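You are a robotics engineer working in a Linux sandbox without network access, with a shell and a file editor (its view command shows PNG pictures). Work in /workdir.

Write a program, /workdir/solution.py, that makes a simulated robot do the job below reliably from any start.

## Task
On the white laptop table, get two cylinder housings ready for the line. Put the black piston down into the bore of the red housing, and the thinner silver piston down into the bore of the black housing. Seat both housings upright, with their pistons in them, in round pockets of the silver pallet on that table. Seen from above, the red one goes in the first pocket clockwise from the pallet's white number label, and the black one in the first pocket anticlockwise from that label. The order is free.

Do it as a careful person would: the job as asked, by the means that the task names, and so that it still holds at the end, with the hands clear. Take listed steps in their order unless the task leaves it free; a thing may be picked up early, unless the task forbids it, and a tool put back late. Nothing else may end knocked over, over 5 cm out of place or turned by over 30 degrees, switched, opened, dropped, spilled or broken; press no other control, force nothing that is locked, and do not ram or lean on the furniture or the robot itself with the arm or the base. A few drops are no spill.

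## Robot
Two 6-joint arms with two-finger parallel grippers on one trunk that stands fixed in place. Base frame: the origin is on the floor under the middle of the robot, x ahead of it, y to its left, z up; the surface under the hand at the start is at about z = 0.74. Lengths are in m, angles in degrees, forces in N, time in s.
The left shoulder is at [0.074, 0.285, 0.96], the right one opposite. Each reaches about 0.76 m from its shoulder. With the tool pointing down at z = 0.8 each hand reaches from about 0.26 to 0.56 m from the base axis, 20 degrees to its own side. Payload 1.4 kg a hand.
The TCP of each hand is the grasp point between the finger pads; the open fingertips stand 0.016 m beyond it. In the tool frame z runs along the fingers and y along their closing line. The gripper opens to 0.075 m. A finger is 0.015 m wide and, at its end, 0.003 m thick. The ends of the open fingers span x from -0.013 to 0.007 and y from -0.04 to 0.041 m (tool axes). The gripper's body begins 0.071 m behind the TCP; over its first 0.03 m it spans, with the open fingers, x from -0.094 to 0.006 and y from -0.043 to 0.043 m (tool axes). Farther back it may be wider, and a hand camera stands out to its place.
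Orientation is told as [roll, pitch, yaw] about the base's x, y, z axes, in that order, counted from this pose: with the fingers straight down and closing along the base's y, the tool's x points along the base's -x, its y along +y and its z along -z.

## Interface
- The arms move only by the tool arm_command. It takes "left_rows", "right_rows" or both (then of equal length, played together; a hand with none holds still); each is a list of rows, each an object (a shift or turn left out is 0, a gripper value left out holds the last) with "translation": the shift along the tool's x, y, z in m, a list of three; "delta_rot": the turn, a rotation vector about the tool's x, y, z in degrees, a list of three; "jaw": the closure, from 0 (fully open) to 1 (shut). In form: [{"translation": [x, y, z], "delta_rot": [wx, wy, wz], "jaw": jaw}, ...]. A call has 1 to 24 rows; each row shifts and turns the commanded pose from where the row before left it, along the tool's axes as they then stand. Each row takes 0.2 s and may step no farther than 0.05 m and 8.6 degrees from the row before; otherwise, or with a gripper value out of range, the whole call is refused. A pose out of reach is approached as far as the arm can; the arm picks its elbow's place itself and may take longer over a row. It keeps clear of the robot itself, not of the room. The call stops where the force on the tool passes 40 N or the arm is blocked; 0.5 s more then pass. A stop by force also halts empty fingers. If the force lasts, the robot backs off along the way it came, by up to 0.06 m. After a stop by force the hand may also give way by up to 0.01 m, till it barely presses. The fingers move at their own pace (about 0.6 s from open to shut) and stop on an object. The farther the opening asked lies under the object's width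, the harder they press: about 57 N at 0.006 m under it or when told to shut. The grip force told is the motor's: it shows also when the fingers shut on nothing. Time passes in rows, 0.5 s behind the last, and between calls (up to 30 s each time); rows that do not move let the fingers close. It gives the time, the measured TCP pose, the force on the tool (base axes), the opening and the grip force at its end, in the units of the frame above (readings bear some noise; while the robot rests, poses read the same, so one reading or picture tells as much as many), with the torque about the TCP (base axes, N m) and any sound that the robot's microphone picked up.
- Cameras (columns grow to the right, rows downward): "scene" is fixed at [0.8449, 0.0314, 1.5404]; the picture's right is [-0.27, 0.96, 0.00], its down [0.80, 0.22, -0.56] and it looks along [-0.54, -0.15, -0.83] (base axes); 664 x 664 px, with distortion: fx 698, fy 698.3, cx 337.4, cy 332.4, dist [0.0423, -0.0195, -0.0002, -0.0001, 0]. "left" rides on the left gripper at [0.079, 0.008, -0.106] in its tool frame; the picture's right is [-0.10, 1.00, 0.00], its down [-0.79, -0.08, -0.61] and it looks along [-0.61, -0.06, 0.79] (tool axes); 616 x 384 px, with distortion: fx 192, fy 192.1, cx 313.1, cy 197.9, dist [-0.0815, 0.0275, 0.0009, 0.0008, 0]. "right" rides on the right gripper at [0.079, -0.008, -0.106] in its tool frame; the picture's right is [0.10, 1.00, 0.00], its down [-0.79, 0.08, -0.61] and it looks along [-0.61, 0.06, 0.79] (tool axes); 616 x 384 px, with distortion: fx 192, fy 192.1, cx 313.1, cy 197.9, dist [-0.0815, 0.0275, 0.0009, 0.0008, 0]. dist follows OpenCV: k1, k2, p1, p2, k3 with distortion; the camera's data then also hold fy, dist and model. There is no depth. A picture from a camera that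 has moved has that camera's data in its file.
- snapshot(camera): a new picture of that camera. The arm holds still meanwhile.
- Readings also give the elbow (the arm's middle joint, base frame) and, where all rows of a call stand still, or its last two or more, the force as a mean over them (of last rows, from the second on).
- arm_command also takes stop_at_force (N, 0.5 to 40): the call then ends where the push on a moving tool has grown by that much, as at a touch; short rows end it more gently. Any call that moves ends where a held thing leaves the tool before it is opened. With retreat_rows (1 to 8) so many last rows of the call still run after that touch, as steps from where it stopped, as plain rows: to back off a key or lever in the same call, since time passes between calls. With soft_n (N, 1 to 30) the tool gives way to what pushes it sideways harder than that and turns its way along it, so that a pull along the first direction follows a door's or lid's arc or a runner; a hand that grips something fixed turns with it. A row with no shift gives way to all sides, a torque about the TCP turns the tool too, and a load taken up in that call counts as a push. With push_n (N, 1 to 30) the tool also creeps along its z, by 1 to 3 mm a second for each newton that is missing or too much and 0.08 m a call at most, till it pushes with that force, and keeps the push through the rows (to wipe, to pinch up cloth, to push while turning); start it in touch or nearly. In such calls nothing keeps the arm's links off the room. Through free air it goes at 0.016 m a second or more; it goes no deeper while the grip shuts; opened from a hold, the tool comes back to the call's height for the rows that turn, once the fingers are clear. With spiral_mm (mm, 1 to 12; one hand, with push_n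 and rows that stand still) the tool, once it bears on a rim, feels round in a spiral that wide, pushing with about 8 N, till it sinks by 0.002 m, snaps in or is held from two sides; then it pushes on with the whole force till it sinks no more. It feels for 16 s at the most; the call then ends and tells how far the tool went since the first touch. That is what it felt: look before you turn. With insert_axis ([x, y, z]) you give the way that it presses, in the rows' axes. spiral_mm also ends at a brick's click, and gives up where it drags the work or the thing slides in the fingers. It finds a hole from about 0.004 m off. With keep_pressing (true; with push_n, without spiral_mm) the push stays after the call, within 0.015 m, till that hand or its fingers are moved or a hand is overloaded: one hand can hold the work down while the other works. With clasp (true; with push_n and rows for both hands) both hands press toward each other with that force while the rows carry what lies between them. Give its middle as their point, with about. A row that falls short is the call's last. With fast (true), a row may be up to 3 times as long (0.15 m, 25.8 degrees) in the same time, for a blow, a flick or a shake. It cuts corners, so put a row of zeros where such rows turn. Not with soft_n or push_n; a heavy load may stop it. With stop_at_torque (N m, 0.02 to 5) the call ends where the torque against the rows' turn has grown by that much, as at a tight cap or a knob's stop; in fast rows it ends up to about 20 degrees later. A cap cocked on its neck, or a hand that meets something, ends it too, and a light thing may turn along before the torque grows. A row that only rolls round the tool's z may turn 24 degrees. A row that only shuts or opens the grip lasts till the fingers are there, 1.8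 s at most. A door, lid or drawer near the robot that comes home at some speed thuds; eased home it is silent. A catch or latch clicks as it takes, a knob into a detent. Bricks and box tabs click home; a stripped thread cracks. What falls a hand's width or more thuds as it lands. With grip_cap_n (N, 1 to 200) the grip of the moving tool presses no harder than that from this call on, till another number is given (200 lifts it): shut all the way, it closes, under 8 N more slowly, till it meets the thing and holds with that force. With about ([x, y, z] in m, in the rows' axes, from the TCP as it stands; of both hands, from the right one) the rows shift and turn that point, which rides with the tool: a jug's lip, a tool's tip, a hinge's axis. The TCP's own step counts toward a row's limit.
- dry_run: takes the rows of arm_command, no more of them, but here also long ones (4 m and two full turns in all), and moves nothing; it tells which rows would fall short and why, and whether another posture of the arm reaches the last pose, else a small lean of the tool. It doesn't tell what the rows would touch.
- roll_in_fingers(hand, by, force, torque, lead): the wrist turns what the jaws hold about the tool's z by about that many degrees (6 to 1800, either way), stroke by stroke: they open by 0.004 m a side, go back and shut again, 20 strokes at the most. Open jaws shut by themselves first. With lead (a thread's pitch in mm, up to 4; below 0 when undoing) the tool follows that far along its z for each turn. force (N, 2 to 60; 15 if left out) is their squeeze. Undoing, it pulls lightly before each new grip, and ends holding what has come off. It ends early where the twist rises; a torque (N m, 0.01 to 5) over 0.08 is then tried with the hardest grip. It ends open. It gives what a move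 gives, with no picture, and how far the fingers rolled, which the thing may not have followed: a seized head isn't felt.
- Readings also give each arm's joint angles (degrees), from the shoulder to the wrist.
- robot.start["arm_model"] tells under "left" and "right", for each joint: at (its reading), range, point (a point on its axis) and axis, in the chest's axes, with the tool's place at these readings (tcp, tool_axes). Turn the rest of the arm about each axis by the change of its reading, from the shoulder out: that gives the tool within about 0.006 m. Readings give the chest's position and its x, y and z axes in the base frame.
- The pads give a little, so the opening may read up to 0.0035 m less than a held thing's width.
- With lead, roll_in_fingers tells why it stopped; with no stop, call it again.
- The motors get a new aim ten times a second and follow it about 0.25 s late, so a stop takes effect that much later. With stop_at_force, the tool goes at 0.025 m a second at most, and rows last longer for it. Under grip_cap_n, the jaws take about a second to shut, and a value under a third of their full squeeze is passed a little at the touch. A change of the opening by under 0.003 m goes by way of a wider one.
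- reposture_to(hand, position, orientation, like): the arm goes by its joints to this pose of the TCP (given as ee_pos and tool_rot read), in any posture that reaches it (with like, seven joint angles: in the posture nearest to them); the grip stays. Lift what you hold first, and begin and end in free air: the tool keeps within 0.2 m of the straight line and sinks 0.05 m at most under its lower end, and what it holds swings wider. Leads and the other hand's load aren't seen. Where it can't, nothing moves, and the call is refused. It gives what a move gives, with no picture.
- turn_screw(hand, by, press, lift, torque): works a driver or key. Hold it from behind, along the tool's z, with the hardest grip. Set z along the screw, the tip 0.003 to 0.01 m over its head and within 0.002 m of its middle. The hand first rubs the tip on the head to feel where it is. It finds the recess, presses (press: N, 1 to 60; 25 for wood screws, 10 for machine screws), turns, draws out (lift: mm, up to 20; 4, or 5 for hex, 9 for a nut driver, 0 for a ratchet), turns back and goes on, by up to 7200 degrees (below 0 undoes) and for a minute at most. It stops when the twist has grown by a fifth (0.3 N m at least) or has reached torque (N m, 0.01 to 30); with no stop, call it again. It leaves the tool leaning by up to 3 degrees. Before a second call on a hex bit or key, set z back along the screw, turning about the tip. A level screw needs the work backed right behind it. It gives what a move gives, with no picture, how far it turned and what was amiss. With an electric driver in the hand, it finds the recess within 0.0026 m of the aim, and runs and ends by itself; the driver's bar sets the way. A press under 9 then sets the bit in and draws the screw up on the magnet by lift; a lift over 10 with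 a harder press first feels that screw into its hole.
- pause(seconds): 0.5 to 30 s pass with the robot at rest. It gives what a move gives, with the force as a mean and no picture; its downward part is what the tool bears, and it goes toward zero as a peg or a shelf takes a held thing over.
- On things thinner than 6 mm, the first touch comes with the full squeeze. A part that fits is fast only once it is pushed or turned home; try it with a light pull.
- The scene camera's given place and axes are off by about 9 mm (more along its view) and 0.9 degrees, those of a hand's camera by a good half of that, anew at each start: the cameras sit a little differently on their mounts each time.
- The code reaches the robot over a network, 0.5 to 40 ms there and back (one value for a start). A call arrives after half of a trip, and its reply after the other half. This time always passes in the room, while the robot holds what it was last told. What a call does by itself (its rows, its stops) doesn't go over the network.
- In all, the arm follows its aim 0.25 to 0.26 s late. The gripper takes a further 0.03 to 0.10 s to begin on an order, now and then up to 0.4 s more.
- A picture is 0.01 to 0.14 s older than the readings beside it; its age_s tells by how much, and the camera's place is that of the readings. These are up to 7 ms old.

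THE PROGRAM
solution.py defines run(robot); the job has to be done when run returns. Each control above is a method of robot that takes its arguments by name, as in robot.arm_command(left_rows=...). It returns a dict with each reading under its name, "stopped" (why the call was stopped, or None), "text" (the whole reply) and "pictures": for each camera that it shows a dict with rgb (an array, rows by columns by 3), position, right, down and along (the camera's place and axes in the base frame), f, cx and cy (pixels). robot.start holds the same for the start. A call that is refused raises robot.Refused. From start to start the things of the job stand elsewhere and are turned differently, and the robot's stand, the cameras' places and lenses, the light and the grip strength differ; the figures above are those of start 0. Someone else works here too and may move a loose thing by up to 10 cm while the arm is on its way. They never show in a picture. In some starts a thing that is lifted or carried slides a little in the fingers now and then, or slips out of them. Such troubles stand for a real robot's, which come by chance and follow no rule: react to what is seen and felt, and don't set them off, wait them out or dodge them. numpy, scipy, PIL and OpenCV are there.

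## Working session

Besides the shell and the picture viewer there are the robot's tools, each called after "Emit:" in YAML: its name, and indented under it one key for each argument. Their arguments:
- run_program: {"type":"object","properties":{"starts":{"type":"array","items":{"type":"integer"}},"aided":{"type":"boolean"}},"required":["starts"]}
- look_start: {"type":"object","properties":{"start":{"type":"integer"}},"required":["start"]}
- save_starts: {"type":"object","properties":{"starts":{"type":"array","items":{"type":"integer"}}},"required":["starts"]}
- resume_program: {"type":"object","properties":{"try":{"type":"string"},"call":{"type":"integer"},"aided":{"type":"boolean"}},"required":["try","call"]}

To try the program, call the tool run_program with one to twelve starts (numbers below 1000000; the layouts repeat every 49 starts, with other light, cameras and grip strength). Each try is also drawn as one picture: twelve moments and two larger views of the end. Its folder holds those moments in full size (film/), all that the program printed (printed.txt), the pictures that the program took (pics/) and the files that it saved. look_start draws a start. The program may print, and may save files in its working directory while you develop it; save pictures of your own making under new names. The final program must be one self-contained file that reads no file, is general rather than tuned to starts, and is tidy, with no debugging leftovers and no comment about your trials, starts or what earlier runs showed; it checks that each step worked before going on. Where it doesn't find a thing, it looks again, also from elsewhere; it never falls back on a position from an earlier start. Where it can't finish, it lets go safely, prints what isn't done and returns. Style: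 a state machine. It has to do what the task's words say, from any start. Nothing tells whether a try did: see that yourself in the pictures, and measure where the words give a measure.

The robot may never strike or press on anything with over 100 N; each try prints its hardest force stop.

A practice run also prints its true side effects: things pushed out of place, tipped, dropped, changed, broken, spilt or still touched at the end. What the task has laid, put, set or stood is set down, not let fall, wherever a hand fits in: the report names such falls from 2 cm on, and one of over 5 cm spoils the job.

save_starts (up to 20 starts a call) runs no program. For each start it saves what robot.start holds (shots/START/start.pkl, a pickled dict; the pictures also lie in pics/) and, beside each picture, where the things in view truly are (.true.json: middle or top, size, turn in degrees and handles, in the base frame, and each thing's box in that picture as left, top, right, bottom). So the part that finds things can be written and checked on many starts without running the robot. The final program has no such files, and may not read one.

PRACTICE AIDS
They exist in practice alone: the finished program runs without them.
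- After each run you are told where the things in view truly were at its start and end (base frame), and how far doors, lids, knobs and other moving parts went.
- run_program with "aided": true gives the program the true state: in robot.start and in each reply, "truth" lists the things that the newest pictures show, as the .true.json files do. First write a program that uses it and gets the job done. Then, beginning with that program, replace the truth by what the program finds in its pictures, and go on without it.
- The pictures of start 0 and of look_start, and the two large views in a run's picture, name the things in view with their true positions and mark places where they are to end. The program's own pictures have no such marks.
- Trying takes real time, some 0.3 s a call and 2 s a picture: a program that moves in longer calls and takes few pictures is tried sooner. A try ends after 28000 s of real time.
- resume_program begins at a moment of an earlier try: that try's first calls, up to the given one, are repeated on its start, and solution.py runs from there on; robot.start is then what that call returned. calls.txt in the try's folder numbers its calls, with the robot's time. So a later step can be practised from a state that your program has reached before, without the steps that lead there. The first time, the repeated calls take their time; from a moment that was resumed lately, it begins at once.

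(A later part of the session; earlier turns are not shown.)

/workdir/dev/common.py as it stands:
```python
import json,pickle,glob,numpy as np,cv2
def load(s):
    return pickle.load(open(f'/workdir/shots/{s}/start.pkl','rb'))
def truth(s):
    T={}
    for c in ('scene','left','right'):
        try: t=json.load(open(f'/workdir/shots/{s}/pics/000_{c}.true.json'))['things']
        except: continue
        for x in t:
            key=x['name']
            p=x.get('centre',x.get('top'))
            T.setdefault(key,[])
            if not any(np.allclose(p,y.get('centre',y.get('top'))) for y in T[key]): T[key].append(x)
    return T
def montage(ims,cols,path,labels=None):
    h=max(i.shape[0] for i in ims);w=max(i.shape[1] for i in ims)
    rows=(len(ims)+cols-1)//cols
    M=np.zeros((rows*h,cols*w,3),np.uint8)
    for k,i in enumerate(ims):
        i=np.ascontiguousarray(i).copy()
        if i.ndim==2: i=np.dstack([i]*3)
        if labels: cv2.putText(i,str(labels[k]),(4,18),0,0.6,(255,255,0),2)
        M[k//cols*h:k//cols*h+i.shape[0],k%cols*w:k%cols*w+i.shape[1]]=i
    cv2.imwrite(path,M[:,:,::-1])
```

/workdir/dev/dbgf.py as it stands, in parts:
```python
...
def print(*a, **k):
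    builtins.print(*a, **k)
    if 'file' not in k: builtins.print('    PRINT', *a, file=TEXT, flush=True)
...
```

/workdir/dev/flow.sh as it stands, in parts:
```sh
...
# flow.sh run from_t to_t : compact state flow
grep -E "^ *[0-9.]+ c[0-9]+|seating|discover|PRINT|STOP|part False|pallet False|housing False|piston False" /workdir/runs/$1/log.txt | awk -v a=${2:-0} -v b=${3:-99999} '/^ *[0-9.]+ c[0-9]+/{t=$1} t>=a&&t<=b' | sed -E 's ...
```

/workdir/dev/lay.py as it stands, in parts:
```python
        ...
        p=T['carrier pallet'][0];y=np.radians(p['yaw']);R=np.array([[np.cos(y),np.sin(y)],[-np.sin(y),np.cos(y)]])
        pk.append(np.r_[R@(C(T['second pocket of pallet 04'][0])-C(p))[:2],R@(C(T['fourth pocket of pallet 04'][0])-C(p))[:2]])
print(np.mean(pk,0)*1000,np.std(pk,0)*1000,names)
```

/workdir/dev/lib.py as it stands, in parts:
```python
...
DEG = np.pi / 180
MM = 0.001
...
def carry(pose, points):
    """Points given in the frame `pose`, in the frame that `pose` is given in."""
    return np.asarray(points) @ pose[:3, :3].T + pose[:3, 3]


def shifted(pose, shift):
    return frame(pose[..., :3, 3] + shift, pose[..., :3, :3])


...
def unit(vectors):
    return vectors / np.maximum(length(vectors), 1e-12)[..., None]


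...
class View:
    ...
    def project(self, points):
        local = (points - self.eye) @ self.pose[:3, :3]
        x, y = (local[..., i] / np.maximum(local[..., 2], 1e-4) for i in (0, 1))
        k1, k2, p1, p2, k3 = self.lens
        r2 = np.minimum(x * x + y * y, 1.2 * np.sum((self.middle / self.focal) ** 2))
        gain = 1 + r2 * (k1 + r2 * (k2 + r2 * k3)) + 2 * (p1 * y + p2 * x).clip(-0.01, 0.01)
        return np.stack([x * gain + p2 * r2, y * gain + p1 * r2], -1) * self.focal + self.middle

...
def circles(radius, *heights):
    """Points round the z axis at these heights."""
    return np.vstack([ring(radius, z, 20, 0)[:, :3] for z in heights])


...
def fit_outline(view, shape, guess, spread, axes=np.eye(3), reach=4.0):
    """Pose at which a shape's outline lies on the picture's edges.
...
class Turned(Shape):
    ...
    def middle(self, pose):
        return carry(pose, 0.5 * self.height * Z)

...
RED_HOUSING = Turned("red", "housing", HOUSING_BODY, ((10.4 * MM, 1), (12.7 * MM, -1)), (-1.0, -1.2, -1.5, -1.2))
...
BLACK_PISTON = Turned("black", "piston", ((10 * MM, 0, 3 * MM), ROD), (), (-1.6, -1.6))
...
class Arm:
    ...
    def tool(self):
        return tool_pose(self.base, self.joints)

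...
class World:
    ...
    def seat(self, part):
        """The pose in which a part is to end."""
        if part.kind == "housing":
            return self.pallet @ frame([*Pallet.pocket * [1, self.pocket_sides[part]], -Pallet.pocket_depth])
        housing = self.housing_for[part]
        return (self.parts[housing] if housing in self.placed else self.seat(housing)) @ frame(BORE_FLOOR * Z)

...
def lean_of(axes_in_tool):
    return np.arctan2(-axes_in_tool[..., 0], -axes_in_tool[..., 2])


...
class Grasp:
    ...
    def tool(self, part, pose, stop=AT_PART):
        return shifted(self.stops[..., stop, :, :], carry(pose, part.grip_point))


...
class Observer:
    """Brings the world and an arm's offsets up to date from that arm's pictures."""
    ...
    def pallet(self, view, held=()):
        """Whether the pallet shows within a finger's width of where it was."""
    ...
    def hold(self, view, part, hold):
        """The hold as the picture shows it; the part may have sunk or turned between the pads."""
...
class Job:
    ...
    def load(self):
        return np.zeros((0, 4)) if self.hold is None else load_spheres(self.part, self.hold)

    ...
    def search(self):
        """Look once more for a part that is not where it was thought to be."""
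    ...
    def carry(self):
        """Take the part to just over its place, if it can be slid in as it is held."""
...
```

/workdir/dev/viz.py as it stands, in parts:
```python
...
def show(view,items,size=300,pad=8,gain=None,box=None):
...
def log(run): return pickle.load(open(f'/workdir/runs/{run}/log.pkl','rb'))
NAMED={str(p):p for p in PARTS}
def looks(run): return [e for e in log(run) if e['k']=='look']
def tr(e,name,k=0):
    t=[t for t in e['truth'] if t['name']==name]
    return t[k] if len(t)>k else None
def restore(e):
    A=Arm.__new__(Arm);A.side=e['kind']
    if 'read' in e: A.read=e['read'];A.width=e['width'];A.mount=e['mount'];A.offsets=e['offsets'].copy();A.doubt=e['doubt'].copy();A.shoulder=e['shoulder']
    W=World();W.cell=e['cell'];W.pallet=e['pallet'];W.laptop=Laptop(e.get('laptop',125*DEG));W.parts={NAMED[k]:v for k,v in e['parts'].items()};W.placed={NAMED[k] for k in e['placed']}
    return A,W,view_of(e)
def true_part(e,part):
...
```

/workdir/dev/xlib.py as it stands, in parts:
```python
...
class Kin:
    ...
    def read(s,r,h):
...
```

```bash
cd /workdir/dev; awk '/^ *[0-9.]+ c[0-9]+/{t=$1} t>=214&&t<=395' ../runs/032_start178/log.txt | grep -vE "^      fit|look|correct|finger height|anchored" | cut -c1-210 | sed -E 's/ cpu[0-9]+//; s/ +/ /g'
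```

```text
 214.9 c108 choose silver piston r w12.4 q[36. 59. 57. 27. -2. -1.]
 214.9 c108 examine black piston r w12.4 q[36. 59. 57. 27. -2. -1.]
 part True moved [6.3 5.1 0. ] tilt 0
 laptop moved [0. 0. 0.]
 222.2 c110 choose black piston r w12.4 q[11. 57. 57. 22. -1. -1.]
 222.2 c110 approach black piston r w12.4 q[11. 57. 57. 22. -1. -1.]
 grasp cost 17.2 lean 57 skew -36 far [-65.2 5.1 50.7] at [ 771.8 -154.2 740. ] tilt 0
 part True moved [0.4 0.3 0. ] tilt 0
 part True moved [0.2 0.1 0. ] tilt 0
 part True moved [-0.6 -0.4 0. ] tilt 0
 263.2 c122 grip black piston r w24.3 q[ 11. 86. 36. -3. -11. -46.]
 grasp error (tool) [2.3 3.7 0.7]
 266.2 c125 lift black piston r w7.7 q[ 11. 86. 36. -3. -11. -47.]
 short by 8 [-0. -0.4 0.2 -1.2 0.2 0.3]
 hold [10.3 0.1 20.4] lean 54.1 change [-4.9 0.1 -3.3] -2.0 
 268.7 c128 carry black piston r w7.1 q[ 13. 61. 75. -17. -8. -45.]
 272.7 c129 align black piston r w7.1 q[33. 33. 95. 20. -3. -1.]
 hold [10.5 0. 20.5] lean 53.7 change [ 0.2 -0.1 0.1] -0.4 est [-3.6 -2.5 66.4] t20 TRUE [-17. -7. 73.] t24
 pallet True moved [ 0.3 -2. -0.1]
 housing True [-0.6 -1.2 -0.3] tilt 0.1
 hold [10.5 0.3 20.3] lean 52.4 change [-0. 0.3 -0.2] -1.3 est [-2.9 -1.9 47.2] t19 TRUE [-16. -8. 55.] t25
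 pallet True moved [ 2.1 -1.6 -0.2]
 housing True [-0.7 -1.4 -0.3] tilt 0.1
 before nudge [-6.4 1.5 10.9]
 286.5 c139 land black piston r w7.1 q[33. 35. 96. 19. -1. -2.]
 slide cost 0.2 tilt 20 off [-5.6 0.4 12.1] droop [ 0. -0.1 -0.2 0. -0.1 -0.2]
 pressed to [-6.6 1. -3.8] [0.0, -0.8, 1.9]
 288.2 c140 slide black piston r w7.1 q[33. 37. 97. 16. -1. -2.]
 pressed to [-1.8 0.6 -4.4] [0.0, 0.7, 2.5]
 pressed to [ 3.1 1.4 -4.6] [-5.5, -3.6, 2.8]
 pressed to [ 9. 1.9 -1.6] [5.6, 1.6, -1.2]
 295.0 c144 align black piston r w7.1 q[ 33. 28. 110. -2. -1. -2.]
 hold [10.5 0.1 20.3] lean 53.8 change [-0. -0.2 -0. ] 1.4 est [-0.6 -0.4 67.7] t21 TRUE [-26. -16. 75.] t26
 pallet True moved [8.9 8.6 4.3]
 housing True [-1.5 -1.6 -0.3] tilt 0.2
 299.5 c147 carry black piston r w7.1 q[33. 33. 93. 24. -2. -2.]
 300.6 c148 align black piston r w7.1 q[33. 35. 91. 22. -2. -1.]
 hold [10.5 0. 20.2] lean 54.6 change [ 0.1 -0.1 -0. ] 0.8 est [-3.9 -2.5 62.1] t21 TRUE [-16. -10. 69.] t25
 pallet True moved [-0.6 -0.2 0.1]
 housing True [-1.6 -1.6 -0.4] tilt 0.1
 hold [10.4 0.4 20. ] lean 53.9 change [-0.1 0.4 -0.2] -0.6 est [-6.2 -2.3 44.9] t20 TRUE [-18. -11. 52.] t25
 pallet True moved [-0.6 1.1 0. ]
 housing True [-1.6 -1.6 -0.4] tilt 0.1
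 before nudge [-8.5 0.7 9.2]
 311.2 c155 land black piston r w7.1 q[33. 37. 94. 17. -1. -1.]
 slide cost 0.2 tilt 20 off [-5.7 -0.2 10.9] droop [-0. -0. 0.1 -0.5 0. -0.2]
 pressed to [-5.9 0.5 -3.8] [-0.4, -0.4, 1.9]
 313.4 c156 slide black piston r w6.7 q[33. 38. 95. 14. -1. -1.]
 pressed to [ 0.7 0.2 -4.3] [-5.6, -3.9, 2.2]
 pressed to [ 5.4 0.3 -4.1] [-6.5, -5.9, 2.8]
 pressed to [12.5 -0. -1.1] [3.6, 2.0, -0.9]
 320.4 c160 align black piston r w6.7 q[ 33. 31. 107. -5. -1. -2.]
 hold [10.5 0. 20.1] lean 53.5 change [ 0.1 -0.4 0. ] -0.4 est [-2.2 -0.5 66. ] t19 TRUE [-29. -16. 73.] t24
 pallet True moved [8.8 8.9 5.3]
 housing True [-1.7 -1.9 -0.4] tilt 0.2
 325.2 c163 carry black piston r w6.7 q[33. 35. 91. 22. -2. -1.]
 326.4 c164 align black piston r w6.7 q[33. 38. 85. 24. -2. -1.]
 hold [10.4 0.2 19.9] lean 53.8 change [-0.1 0.1 -0.1] 0.3 est [-3.8 -5.3 63.5] t21 TRUE [-16. -13. 69.] t26
 pallet True moved [-0.4 -0.1 0.1]
 housing True [-1.5 -1.7 -0.4] tilt 0.1
 hold [10.5 0.4 19.9] lean 54.1 change [ 0.1 0.2 -0.1] 0.2 est [-3.6 -4.4 44.2] t20 TRUE [-15. -12. 51.] t25
 pallet True moved [-0.9 0. 0.1]
 housing True [-1.6 -1.8 -0.5] tilt 0.1
 before nudge [-6.7 -1.3 9.1]
 336.6 c171 land black piston r w6.7 q[32. 41. 88. 20. -2. -1.]
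 slide cost 0.2 tilt 20 off [-7.2 -0.1 8.7] droop [-0.3 -0. -0.2 0. 0. -0.2]
 pressed to [-6.6 -0.6 -3.7] [-1.9, -1.0, 1.0]
 338.4 c172 slide black piston r w6.7 q[32. 42. 89. 17. -2. -1.]
 pressed to [-0.4 -0.6 -4.3] [-5.8, -3.0, 1.8]
 pressed to [ 5.3 -1.1 -4.4] [-5.1, -3.2, 2.1]
 pressed to [ 9.8 -1. -1.7] [4.6, 2.9, -0.3]
 345.2 c176 put_aside black piston r w6.7 q[ 32. 34. 102. -3. -2. -1.]
 354.1 c182 choose black piston r w23.5 q[ 27. 23. 135. -21. -2. -1.]
 354.1 c182 approach black piston r w23.5 q[ 27. 23. 135. -21. -2. -1.]
 grasp cost 0.1 lean 45 skew 0 far [ 0. 0. 60.] at [ 411. -109. 740.] tilt 0
 part True moved [-9.7 -5.2 0. ] tilt 0
 part True moved [1.1 0.5 0. ] tilt 0
 part True moved [ 0.6 -0.2 0. ] tilt 0
 364.8 c191 grip black piston r w23.5 q[ 27. 28. 140. -30. -2. -1.]
 grasp error (tool) [ 1.5 -0. -2. ]
 367.7 c194 lift black piston r w7.1 q[ 27. 28. 140. -30. -2. -1.]
 hold [13.4 0.2 26.4] lean 43.4 change [-0.6 0.2 -0.5] -1.7 
 369.8 c197 carry black piston r w7.1 q[ 27. 16. 137. -15. -2. -1.]
 372.8 c198 align black piston r w7.2 q[32. 48. 65. 46. -2. -1.]
 hold [13.6 0. 26.4] lean 43.5 change [ 0.1 -0.2 0.1] 0.0 est [-5.3 -6. 65.7] t20 TRUE [-22. -15. 67.] t22
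 pallet True moved [ 4.9 10. 5. ]
 housing True [-1.1 -1.8 -0.2] tilt 0.2
 374.8 c200 carry black piston r w7.2 q[32. 48. 62. 49. -2. -1.]
 376.1 c201 align black piston r w7.2 q[33. 53. 55. 50. -2. -1.]
 hold [13.8 0. 26.6] lean 43.0 change [0.3 0. 0.2] -0.5 est [-1.3 -2.3 65.6] t19 TRUE [-4. -2. 67.] t21
 pallet True moved [ 0.1 -0.2 -0. ]
 housing True [-1.1 -1.7 -0.3] tilt 0.2
 hold [13.2 0.2 26.1] lean 42.2 change [-0.6 0.2 -0.5] -0.8 est [-2.4 -3.5 49.1] t19 TRUE [-5. -4. 49.] t22
 pallet True moved [ 0.7 -0.1 -0.1]
 housing True [-1. -1.4 -0.2] tilt 0.1
 before nudge [-6.3 -0.7 12.1]
 386.3 c208 land black piston r w7.2 q[33. 54. 57. 48. -2. -1.]
 slide cost 0.5 tilt 20 off [-10.4 0.3 9.2] droop [-0.2 -0.2 0.5 0.2 0.1 -0.2]
 pressed to [-4.6 0.9 -1.1] [-0.1, -0.7, 0.5]
 387.9 c209 slide black piston r w7.2 q[33. 56. 57. 46. -2. -1.]
 pressed to [ 2.1 0.4 -10.1] [-12.1, -8.4, 0.4]
 pressed to [ 1.3 -1.2 -11.8] [8.4, 4.9, -1.7]
```

```bash
cd /workdir/dev; cat > q6.py <<'EOF'
from viz import *
import sys
L=looks('032_start178');ims=[]
for e in L:
    if e['part']=='black piston' and e['state'] in('approach','lift','align'):
        print(e['n'],e['state'],e['t'],e['hold'] is not None and e['hold'][:3,3]/MM, true_part(e,BLACK_PISTON) and {k:true_part(e,BLACK_PISTON)[k] for k in('centre','tilt')})
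for n in map(int,sys.argv[1:]):
    e=L[n];A,W,v=restore(e)
    pose=A.tool@e['hold'] if e['hold'] is not None else W.parts[BLACK_PISTON]
    ims.append(show(v,[(BLACK_PISTON.aloft,pose)],size=420,pad=30))
cv2.imwrite('/tmp/a.png',np.hstack(ims)[...,::-1])
EOF
python q6.py 28 29 31 | head -12
```

```text
28 approach 254.8 False {'centre': [0.772, -0.161, 0.752], 'tilt': 0}
29 approach 259.4 False {'centre': [0.772, -0.161, 0.752], 'tilt': 0}
30 approach 260.8 False {'centre': [0.772, -0.161, 0.752], 'tilt': 0}
31 lift 268.7 [15.23  0.   23.67] {'centre': [0.7, -0.164, 0.808], 'tilt': 35}
32 align 273.4 [10.32  0.12 20.4 ] {'centre': [0.45, -0.036, 0.85], 'tilt': 24}
33 align 276.2 [10.51  0.   20.49] {'centre': [0.451, -0.037, 0.832], 'tilt': 25}
34 align 297.3 [10.46  0.29 20.31] {'centre': [0.455, -0.037, 0.852], 'tilt': 26}
35 align 301.5 [10.45  0.14 20.26] {'centre': [0.465, -0.031, 0.846], 'tilt': 25}
36 align 304.1 [10.53  0.05 20.25] {'centre': [0.463, -0.032, 0.829], 'tilt': 25}
37 align 322.8 [10.42  0.4  20.03] {'centre': [0.466, -0.028, 0.85], 'tilt': 24}
38 align 328.4 [10.52  0.05 20.07] {'centre': [0.479, -0.025, 0.846], 'tilt': 26}
39 align 331.0 [10.42  0.19 19.93] {'centre': [0.48, -0.024, 0.828], 'tilt': 25}
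```

```bash
cd /workdir/dev; python q6.py 30 31 33 >/dev/null; python - <<'EOF'
from viz import *
L=looks('032_start178')
a=cv2.imread('/tmp/a.png')
ims=[]
for n in (30,31,33):
    e=L[n];A,W,v=restore(e)
    pose=A.tool@e['hold'] if e['hold'] is not None else W.parts[BLACK_PISTON]
    c=v.project(BLACK_PISTON.middle(pose)[None])[0]
    M=np.float32([[4,0,210-4*c[0]],[0,4,210-4*c[1]]])
    im=cv2.warpAffine(v.rgb,M,(420,420),flags=cv2.INTER_CUBIC).clip(0,255)
    ims.append((255*(im/255)**.5).astype(np.uint8)[...,::-1])
cv2.imwrite('/tmp/a.png',np.vstack([a,np.hstack(ims)]))
EOF
```

```text
(no output)
```

View /tmp/a.png

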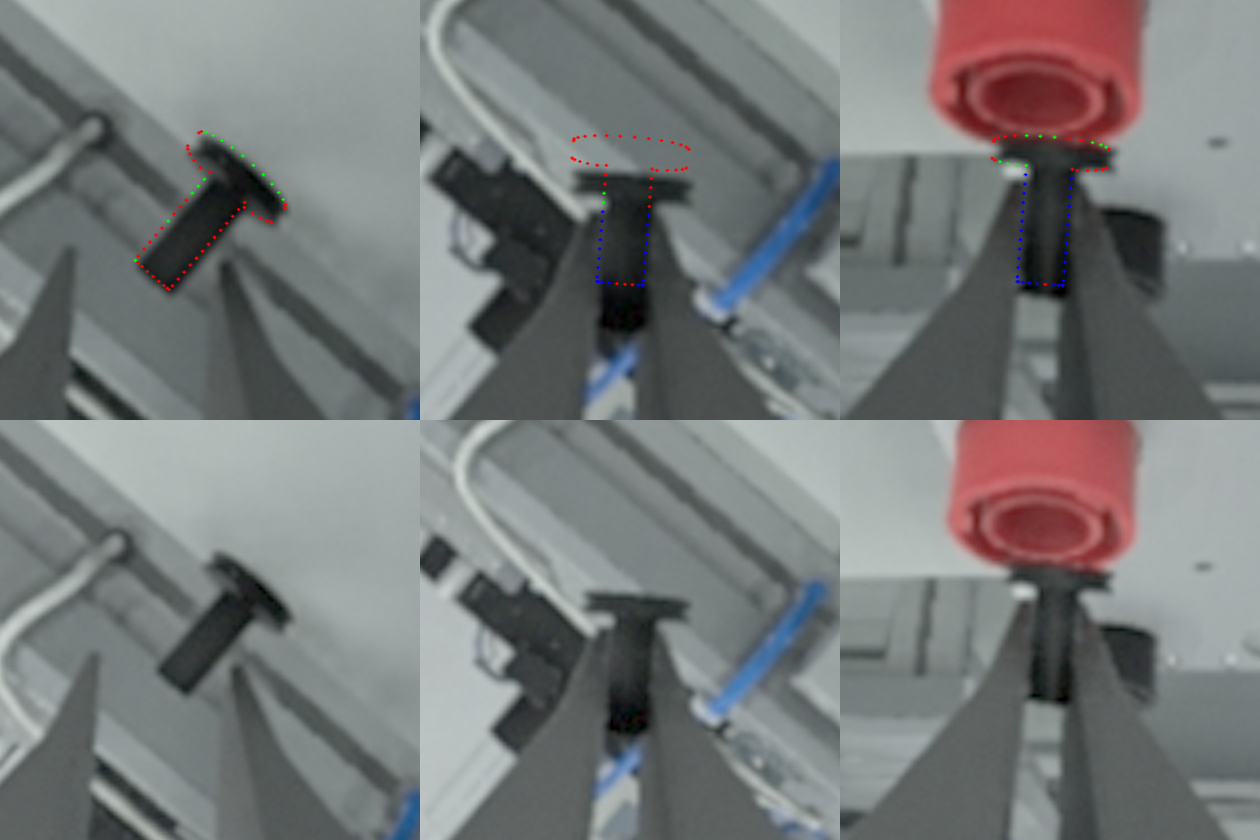

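```bash
cd /workdir/dev; sed -n 1,40p src/20_edges.py; sed -n 60,168p src/30_shapes.py
```

```text
# ---------------------------------------------------------------- pictures and outline fitting
# An outline is an array of edge samples: point, tangent, outward normal and the sign of the
# step in brightness along that normal (0 where either may show).

GREY = np.array([0.3, 0.5, 0.2], np.float32)
GAMMA = 2.2
BLEED_SPREAD = 0.15             # pixels by which cameras differ in how far they shift edges to the bright side
CHANCE = 0.2                    # share of an outline that finds some edge wherever it is put


def camera_pose(picture):
    axes = np.array([picture["right"], picture["down"], picture["along"]]).T
    left, _, right = np.linalg.svd(axes)
    return frame(picture["position"], left @ right)


class View:
    """A picture with its lens and the camera's pose; `hidden` marks what the fingers cover."""

    def __init__(self, picture, pose):
        self.rgb = picture["rgb"].astype(np.float32)
        self.pose = pose
        self.focal = np.array([picture["f"], picture["fy"]])
        self.middle = np.array([picture["cx"], picture["cy"]])
        self.lens = np.array(picture["dist"], float)
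        self.size = np.array(self.rgb.shape[1::-1])
        self.hidden = np.zeros(self.rgb.shape[:2], np.uint8)
        self.smoothed = functools.cache(lambda channel: cv2.GaussianBlur(self.rgb @ np.float32(channel), (0, 0), 0.8))

    def light(self):
        return (self.rgb / 255) ** GAMMA

    @property
    def eye(self):
        return self.pose[:3, 3]

    def project(self, points):
        local = (points - self.eye) @ self.pose[:3, :3]
        x, y = (local[..., i] / np.maximum(local[..., 2], 1e-4) for i in (0, 1))
        return replace(shape, colour="bright", rings=(), shades=(1.0, 1.0)) if self.shiny else shape

    def undisturbed(self, view, place):
        """The view in which to seek it near a place: the faint silver piston is outshone by any dark thing."""
        return view.without_dark(10 * MM * view.scale(place)) if self == SILVER_PISTON else view

    @property
    def radius(self):
        return self.cylinders[0][0]

    @property
    def height(self):
        return self.cylinders[-1][2]

    @property
    def grip_point(self):
        return (self.height - (10 * MM if self.kind == "housing" else 3 * MM)) * Z

    @property
    def grip_width(self):
        return 2 * self.cylinders[-1][0]

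    @property
    def lying_tilt(self):
        (radius, _, disc_top), (top_radius, _, top) = self.cylinders[0], self.cylinders[-1]
        return 90 * DEG + np.arctan2(radius - top_radius, top - disc_top)

    def middle(self, pose):
        return carry(pose, 0.5 * self.height * Z)

    def lowest(self, pose):
        """Height of its lowest point."""
        rise = pose[2, 2]
        spread = np.sqrt(max(1 - rise ** 2, 0))
        return pose[2, 3] + min(z * rise - radius * spread for radius, *ends in self.cylinders for z in ends)

    def resting(self, place, axis, floor):
        """Its pose with the middle over a place, the axis as given and the lowest point on a floor."""
        pose = frame(np.array([*place[:2], 0]) - 0.5 * self.height * axis, upright_to(axis))
        return shifted(pose, (floor - self.lowest(pose)) * Z)

    def resting_axes(self):
        """The ways it can come to rest: upright, on its side, or leaning on something."""
        tilts = [(0, 1), (self.lying_tilt, 16)] + [(tilt * DEG, 8 if tilt < 30 else 14) for tilt in self.tilts]
        return [np.sin(tilt) * heading(2 * np.pi * k / count) + np.cos(tilt) * Z
                for tilt, count in tilts for k in range(count)]

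    def outline(self, eye):
        edges, distance = [], max(length(eye[:2]), 1e-6)
        for radius, foot, top in self.cylinders:
            for z, beyond in ((foot, eye[2] < foot), (top, eye[2] > top)):
                circle = ring(radius, z, int(12 + 1500 * radius), self.foot_sign if z == foot else 1)
                crease = beyond & (circle[:, 6:8] @ eye[:2] > radius)
                if self.shiny and z == top:
                    circle[:, 9] = np.where(crease, -1, 0)
                elif z == foot > 0 and not self.shiny:
                    continue
                edges.append(circle if self.shiny else circle[~crease])
            if distance > radius and top - foot > 5 * MM:
                for side in (-1, 1):
                    out = heading(np.arctan2(eye[1], eye[0]) + side * np.arccos(radius / distance))
                    count = int(600 * (top - foot) * distance / length(eye)) + 1
                    edges.append(line(radius * out + foot * Z, radius * out + top * Z, count, out, int(not self.shiny)))
        edges += [ring(radius, self.height, int(8 + 1500 * radius), sign) for radius, sign in self.rings]
        edges = np.vstack(edges)
        edges[:, 9] *= -1 if self.colour == "bright" else 1
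        return edges[~self.covers(edges[:, :3], eye)]

    def faces(self, eye):
        """The shade and the corners of each face that shows, the farthest first."""
        side, end, *inside = self.shades
        faces = []
        for radius, foot, top in sorted(self.cylinders, reverse=bool(eye[2] > self.cylinders[0][2])):
            faces.append((side, circles(radius, foot, top)))
            if not foot < eye[2] < top:
                faces.append((end, circles(radius, np.clip(eye[2], foot, top))))
        if eye[2] > self.height:
            faces += [(shade, circles(radius, self.height)) for (radius, _), shade in zip(self.rings, inside)][::-1]
        return faces

    def covers(self, points, eye):
        """Whether the part stands between each point and the eye."""
        rays, covered = eye - points, np.zeros(len(points), bool)
        rise = np.where(np.abs(rays[:, 2]) < 1e-9, 1e-9, rays[:, 2])
        closest = -np.sum(points[:, :2] * rays[:, :2], 1) / np.maximum(length(rays[:, :2]) ** 2, 1e-12)
        for radius, foot, top in self.cylinders:
            ends = np.sort((np.array([[foot + 1e-5], [top - 1e-5]]) - points[:, 2]) / rise, 0).clip(0, 1)
            nearest = points + np.clip(closest, *ends)[:, None] * rays
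            covered |= (ends[1] > ends[0]) & (length(nearest[:, :2]) < radius - 0.05 * MM)
        return covered

    def hide(self, view, pose):
        """Mark in a view what the part covers."""
        for radius, *ends in self.cylinders:
            view.hide(carry(pose, circles(radius + MM, *ends)))


HOUSING_BODY = ((19.9 * MM, 0, 25 * MM),)
BORE_FLOOR = 3 * MM
ROD = (4 * MM, 3 * MM, 24 * MM)
RED_HOUSING = Turned("red", "housing", HOUSING_BODY, ((10.4 * MM, 1), (12.7 * MM, -1)), (-1.0, -1.2, -1.5, -1.2))
BLACK_HOUSING = Turned("black", "housing", HOUSING_BODY, ((8.5 * MM, 1), (11.7 * MM, -1)), (-1.3, -1.9, -2.4, -1.3))
SILVER_HOUSING = Turned("silver", "housing", HOUSING_BODY, ((10.4 * MM, 1), (12.7 * MM, -1)), (-0.2, -0.3, -0.8, 0))
BLACK_PISTON = Turned("black", "piston", ((10 * MM, 0, 3 * MM), ROD), (), (-1.6, -1.6))
SILVER_PISTON = Turned("silver", "piston", ((8 * MM, 0, 3 * MM), ROD), ((2.2 * MM, 1),), (-0.3, 0.03, -0.7))
PARTS = (RED_HOUSING, BLACK_HOUSING, SILVER_HOUSING, BLACK_PISTON, SILVER_PISTON)


@dataclass
```

```bash
cd /workdir/dev; cat > q7.py <<'EOF'
# along-sight error of the hold (from truth) against what a loose fit says
from viz import *
import glob,os,sys
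out=[]
for f in sorted(glob.glob('/workdir/runs/0[23][0-9]_*/log.pkl')):
    run=f.split('/')[3]
    if int(run[:3])<23 or run[:3] in('025','026','029'): continue
    L=looks(run);done=set()
    for i,e in enumerate(L):
        if e['state']!='align' or not e['truth'] or e['hold'] is None: continue
        p=NAMED[e['part']]
        k=max(j for j in range(i) if L[j]['state']=='lift')
        if (k,L[i-1]['state']) in done or L[i-1]['state']=='align' and (k,'x') in done: continue
        if L[i-1]['state']=='align': done.add((k,'x'))
        else: done.add((k,L[i-1]['state']))
        t=true_part(e,p);pk=tr(e,'fourth pocket of pallet 04' if p in(RED_HOUSING,BLACK_PISTON) else 'second pocket of pallet 04')
        if not t or not pk: continue
        A,W,v=restore(e);O=Observer(A,W);H=O.hold(v,p,e['hold'])
        if not O.pallet(v,[(p,A.tool@H)]): continue
        pose=A.tool@H
        pts=np.vstack([carry(pose,circles(r,a,b)) for r,a,b in p.cylinders]);mid=(pts.min(0)+pts.max(0))/2
        true=W.seat(W.housing_for.get(p,p))[:3,3]+np.subtract(t['centre'],pk['top'])
        sight=unit(p.middle(pose)-v.eye);closing=A.tool[:3,1];across=unit(np.cross(closing,sight))
        err=true-mid
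        axes=np.c_[across,closing,np.cross(across,closing)]
        r=[]
        for d in (-12,-6,0,6,12):
            fit=fit_outline(v,p.aloft,shifted(pose,d*MM*sight),np.array([1.5*MM,.5*MM,6*MM,.5*DEG,3*DEG,.5*DEG]),axes,3)
            r.append((fit.evidence,(p.middle(fit.pose)-p.middle(pose))@sight/MM,np.sqrt(sight@fit.covariance[:3,:3]@sight)/MM))
        b=max(r)
        out.append((run,e['n'],str(p),lean_of(H[:3,2])/DEG,err@sight/MM,err@across/MM,b[1],b[2],b[0],r[2][1],r[2][0]))
pickle.dump(out,open('q7.pkl','wb'))
EOF
time python q7.py; cat > q8.py <<'EOF'
import pickle,numpy as np
o=pickle.load(open('q7.pkl','rb'))
for p in ('red housing','black housing','black piston','silver piston'):
    a=np.array([x[3:] for x in o if x[2]==p])
    print(p,len(a),'true along mean/std %.1f %.1f'%(a[:,1].mean(),a[:,1].std()),'across %.1f %.1f'%(a[:,2].mean(),a[:,2].std()),'loose-true %.1f %.1f'%((a[:,3]-a[:,1]).mean(),(a[:,3]-a[:,1]).std()),'single-true %.1f %.1f'%((a[:,6]-a[:,1]).mean(),(a[:,6]-a[:,1]).std()),'sigma %.1f'%a[:,4].mean(),'corr %.2f'%np.corrcoef(a[:,1],a[:,3])[0,1])
for x in o:
    if abs(x[4])>4.5: print(x[0],x[1],x[2],np.round(x[3:],1))
EOF
python q8.py
```

```text
Still running in the background as job /tmp/bash_jobs.1000/a3ff42d0935b (pid 14589).
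```

```bash
cat /tmp/bash_jobs.1000/a3ff42d0935b/stdout /tmp/bash_jobs.1000/a3ff42d0935b/stderr
```

```text
red housing 149 true along mean/std -3.3 0.9 across -0.3 0.5 loose-true 3.7 1.2 single-true 3.7 1.1 sigma 0.6 corr 0.12
black housing 152 true along mean/std -0.9 1.2 across -0.3 0.6 loose-true 1.8 1.9 single-true 1.7 1.7 sigma 0.7 corr -0.16
black piston 145 true along mean/std -1.6 2.1 across -2.7 0.7 loose-true 1.0 3.6 single-true 0.6 2.1 sigma 1.7 corr 0.16
silver piston 130 true along mean/std -0.5 2.3 across -2.0 1.2 loose-true -0.6 3.3 single-true -1.3 3.3 sigma 1.2 corr 0.33
023_start30 15 red housing [34.4 -4.8  0.4  0.5  0.5 30.   0.6 30. ]
023_start42 13 black housing [43.5 -5.1 -0.4  2.1  0.8 24.4  1.6 23.5]
023_start42 51 silver piston [34.3 -6.  -0.2 -2.   1.2 17.1 -0.9 16.4]
023_start42 58 black piston [54.5  6.5 -2.4  2.7  2.1 12.4  2.7 12.4]
023_start42 59 black piston [ 52.8   6.4  -2.1 -10.    1.9  12.7  -5.4  11.8]
023_start43 31 silver piston [-19.3  -6.9   2.3  -7.3   3.2  10.7   0.1   8.9]
023_start43 32 silver piston [-19.7  -7.3   2.4   5.    3.5  12.4   1.8  12.3]
023_start47 9 red housing [33.8 -4.9  0.6  0.9  0.6 26.5  0.7 25.7]
023_start47 30 red housing [34.6 -5.7  0.6  0.5  0.6 28.7  0.7 28.5]
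023_start47 31 red housing [34.6 -4.9  0.2  0.2  0.6 23.6  0.1 23.4]
024_start24 24 red housing [-2.  -4.6 -0.8 -0.   0.5 37.4  0.1 37.3]
024_start24 36 black piston [86.1  7.3 -2.8  4.1  1.7 10.8  2.5  9.2]
024_start27 20 red housing [28.4 -4.6 -0.7  1.7  0.6 25.2  1.2 24.5]
027_start154 33 silver piston [34.6 -4.6  0.2  0.2  1.1 19.7  0.2 19.7]
028_start166 26 silver piston [41.   9.4  0.3  9.   1.4 14.5  6.3 13.9]
028_start166 27 silver piston [41.1  9.8  0.5 10.6  1.3 22.6  9.3 22.4]
028_start168 20 red housing [ 7.3 -5.1 -0.6  0.4  0.5 34.7  0.4 34.7]
030_start164 16 red housing [ 2.4 -4.7 -1.   0.1  0.4 38.9  0.  38.4]
030_start17 16 red housing [ 1.9 -4.9 -0.6  0.2  0.5 37.   0.  36.8]
030_start17 29 silver piston [-18.5  -5.9   0.7   3.1   2.9  14.7   0.2  13.8]
030_start17 30 silver piston [-18.6  -5.8   1.3  -7.    2.6  15.8  -0.8  13.2]
030_start5 43 black piston [43.4 -4.8 -2.9 -0.   1.8 16.9 -1.  16.5]
030_start5 44 black piston [43.7 -5.3 -3.2  6.2  2.8 10.8  0.2 10. ]
031_start201 32 black piston [42.6 -5.8 -3.4 -6.1  1.8 18.2 -5.  17.9]
031_start201 33 black piston [42.9 -5.2 -3.4  7.2  2.1 14.9  0.2 12.7]
031_start42 38 silver piston [35.1 -4.8 -0.2 -0.8  1.2 17.5 -0.8 17.5]
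031_start8 28 silver piston [63.5 -7.6 -7.2  3.1  1.9 13.4  5.4 12.5]
031_start8 29 silver piston [64.2 -7.1 -6.5 -8.   1.8  7.8 -8.   7.8]
032_start176 24 red housing [ 7.7 -4.7 -0.6  0.3  0.6 35.3  0.3 35.3]
032_start178 32 black piston [ 53.7 -13.3  -2.9   2.9   3.7  10.1 -13.9   9.9]
032_start178 33 black piston [ 52.4 -13.   -2.9 -14.8   1.9   9.3  -9.6   7.3]
032_start179 19 red housing [ 2.1 -4.6 -0.4 -0.4  0.5 34.7 -0.3 34.5]
032_start179 20 red housing [ 2.2 -4.7 -1.  -0.4  0.5 35.9 -0.2 35.9]

real	14m54.242s
user	13m49.792s
sys	1m21.727s
```

```bash
cd /workdir/dev; cat > q9.py <<'EOF'
import glob,re,numpy as np
rows=[]
for p in sorted(glob.glob('/workdir/runs/0[23][0-9]_*/log.txt')):
    run=p.split('/')[-2]
    if int(run[:3])<23 or run[:3] in('025','026','029'): continue
    B=re.split(r'\n(?= *[\d.]+ c\d+ )',open(p).read())
    st=[b.split()[2] for b in B]
    for i,b in enumerate(B):
        if st[i]=='slide' and 'piston' in b.split('\n')[0]:
            P=lambda b:[np.array(m.split(),float) for m in re.findall(r'pressed to \[([^\]]*)\]',b)]
            land=P(B[i-1])[-1];s=P(b);ins=-4+np.clip(land[2],-3,0)
            mv=re.search(r'pallet True moved \[([^\]]*)\]','\n'.join(B[i+1:i+12]))
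            mv=np.hypot(*np.array(mv[1].split(),float)[:2]) if mv else -1
            rows.append((run,b.split()[3],land,s,s[-2][2]<ins,st[i+1],mv,st[i+2]))
print(len(rows),'sunk before home',sum(r[4] for r in rows))
print('landing heights',np.histogram([r[2][2] for r in rows],[-20,-4,-3,-2,-1,0,1,2,3])[0])
for r in rows:
    if not r[4] or r[2][2]<-2.5: print(r[0],r[1],'land',r[2][[0,2]],' '.join(str(x[[0,2]]) for x in r[3]),r[4],r[5],'%.1f'%r[6])
EOF
python q9.py | sed -E 's/ +/ /g; s/\[ /[/g'
```

```text
143 sunk before home 131
landing heights [3 6 20 53 51 6 3 1]
023_start43 silver land [5.1 -5.4] [0.7 -11.7] [0.4 -10.8] True inspect 3.7
023_start47 black land [-4.2 -1.2] [7.7 -2. ] [-1.4 -11.2] False inspect 0.6
024_start24 black land [-6.5 -3.3] [6.7 -9.6] [1.9 -9.1] True inspect 0.3
024_start6 black land [-2.7 1. ] [9. 0.3] [4.5 -2.4] False align 0.8
024_start6 black land [-6. -1.2] [6.8 -5. ] [1.8 -7.3] False inspect 1.4
027_start154 black land [-2.7 2.3] [10.8 0.3] [10.4 0.2] False align 1.0
027_start158 black land [-4.7 -1.5] [5.6 -4.4] [1. -7.7] False inspect 0.2
028_start166 silver land [-7. -5.6] [-1.5 -5.8] [2.1 -7.3] [4. -10.1] True inspect 6.2
030_start164 black land [-6.7 -2.4] [7.1 -6. ] [1.8 -6.2] False align 2.2
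030_start17 silver land [4.7 -5.2] [0.5 -10.4] [-0.2 -8.8] True inspect 2.9
031_start152 silver land [-6.1 -2.9] [5.4 -9.9] [2.2 -9.6] True inspect 0.6
031_start17 silver land [-6. -3.2] [4.1 -9.5] [1.2 -11. ] True inspect 1.2
031_start201 black land [-6.6 -2.9] [4.7 -10.2] [3.1 -8.2] True inspect 1.0
031_start8 silver land [-4.9 -3.3] [8. -6.8] [3.1 -9. ] False inspect 0.7
032_start171 black land [-3.8 1.4] [8.9 -0.9] [1.3 -1.4] False align 1.3
032_start173 black land [-6.7 -2. ] [4.1 -4.4] [0.8 -8.2] False inspect 1.9
032_start174 black land [-5.4 -2.7] [5.2 -7.6] [1.6 -8.5] True inspect 0.1
032_start176 silver land [-5.2 -2.7] [2.5 -10.9] [-0.3 -13.4] True inspect 1.6
032_start178 black land [-6.6 -3.8] [-1.8 -4.4] [3.1 -4.6] [9. -1.6] False align 12.4
032_start178 black land [-5.9 -3.8] [0.7 -4.3] [5.4 -4.1] [12.5 -1.1] False align 12.5
032_start178 black land [-6.6 -3.7] [-0.4 -4.3] [5.3 -4.4] [9.8 -1.7] False put_aside 11.1
```

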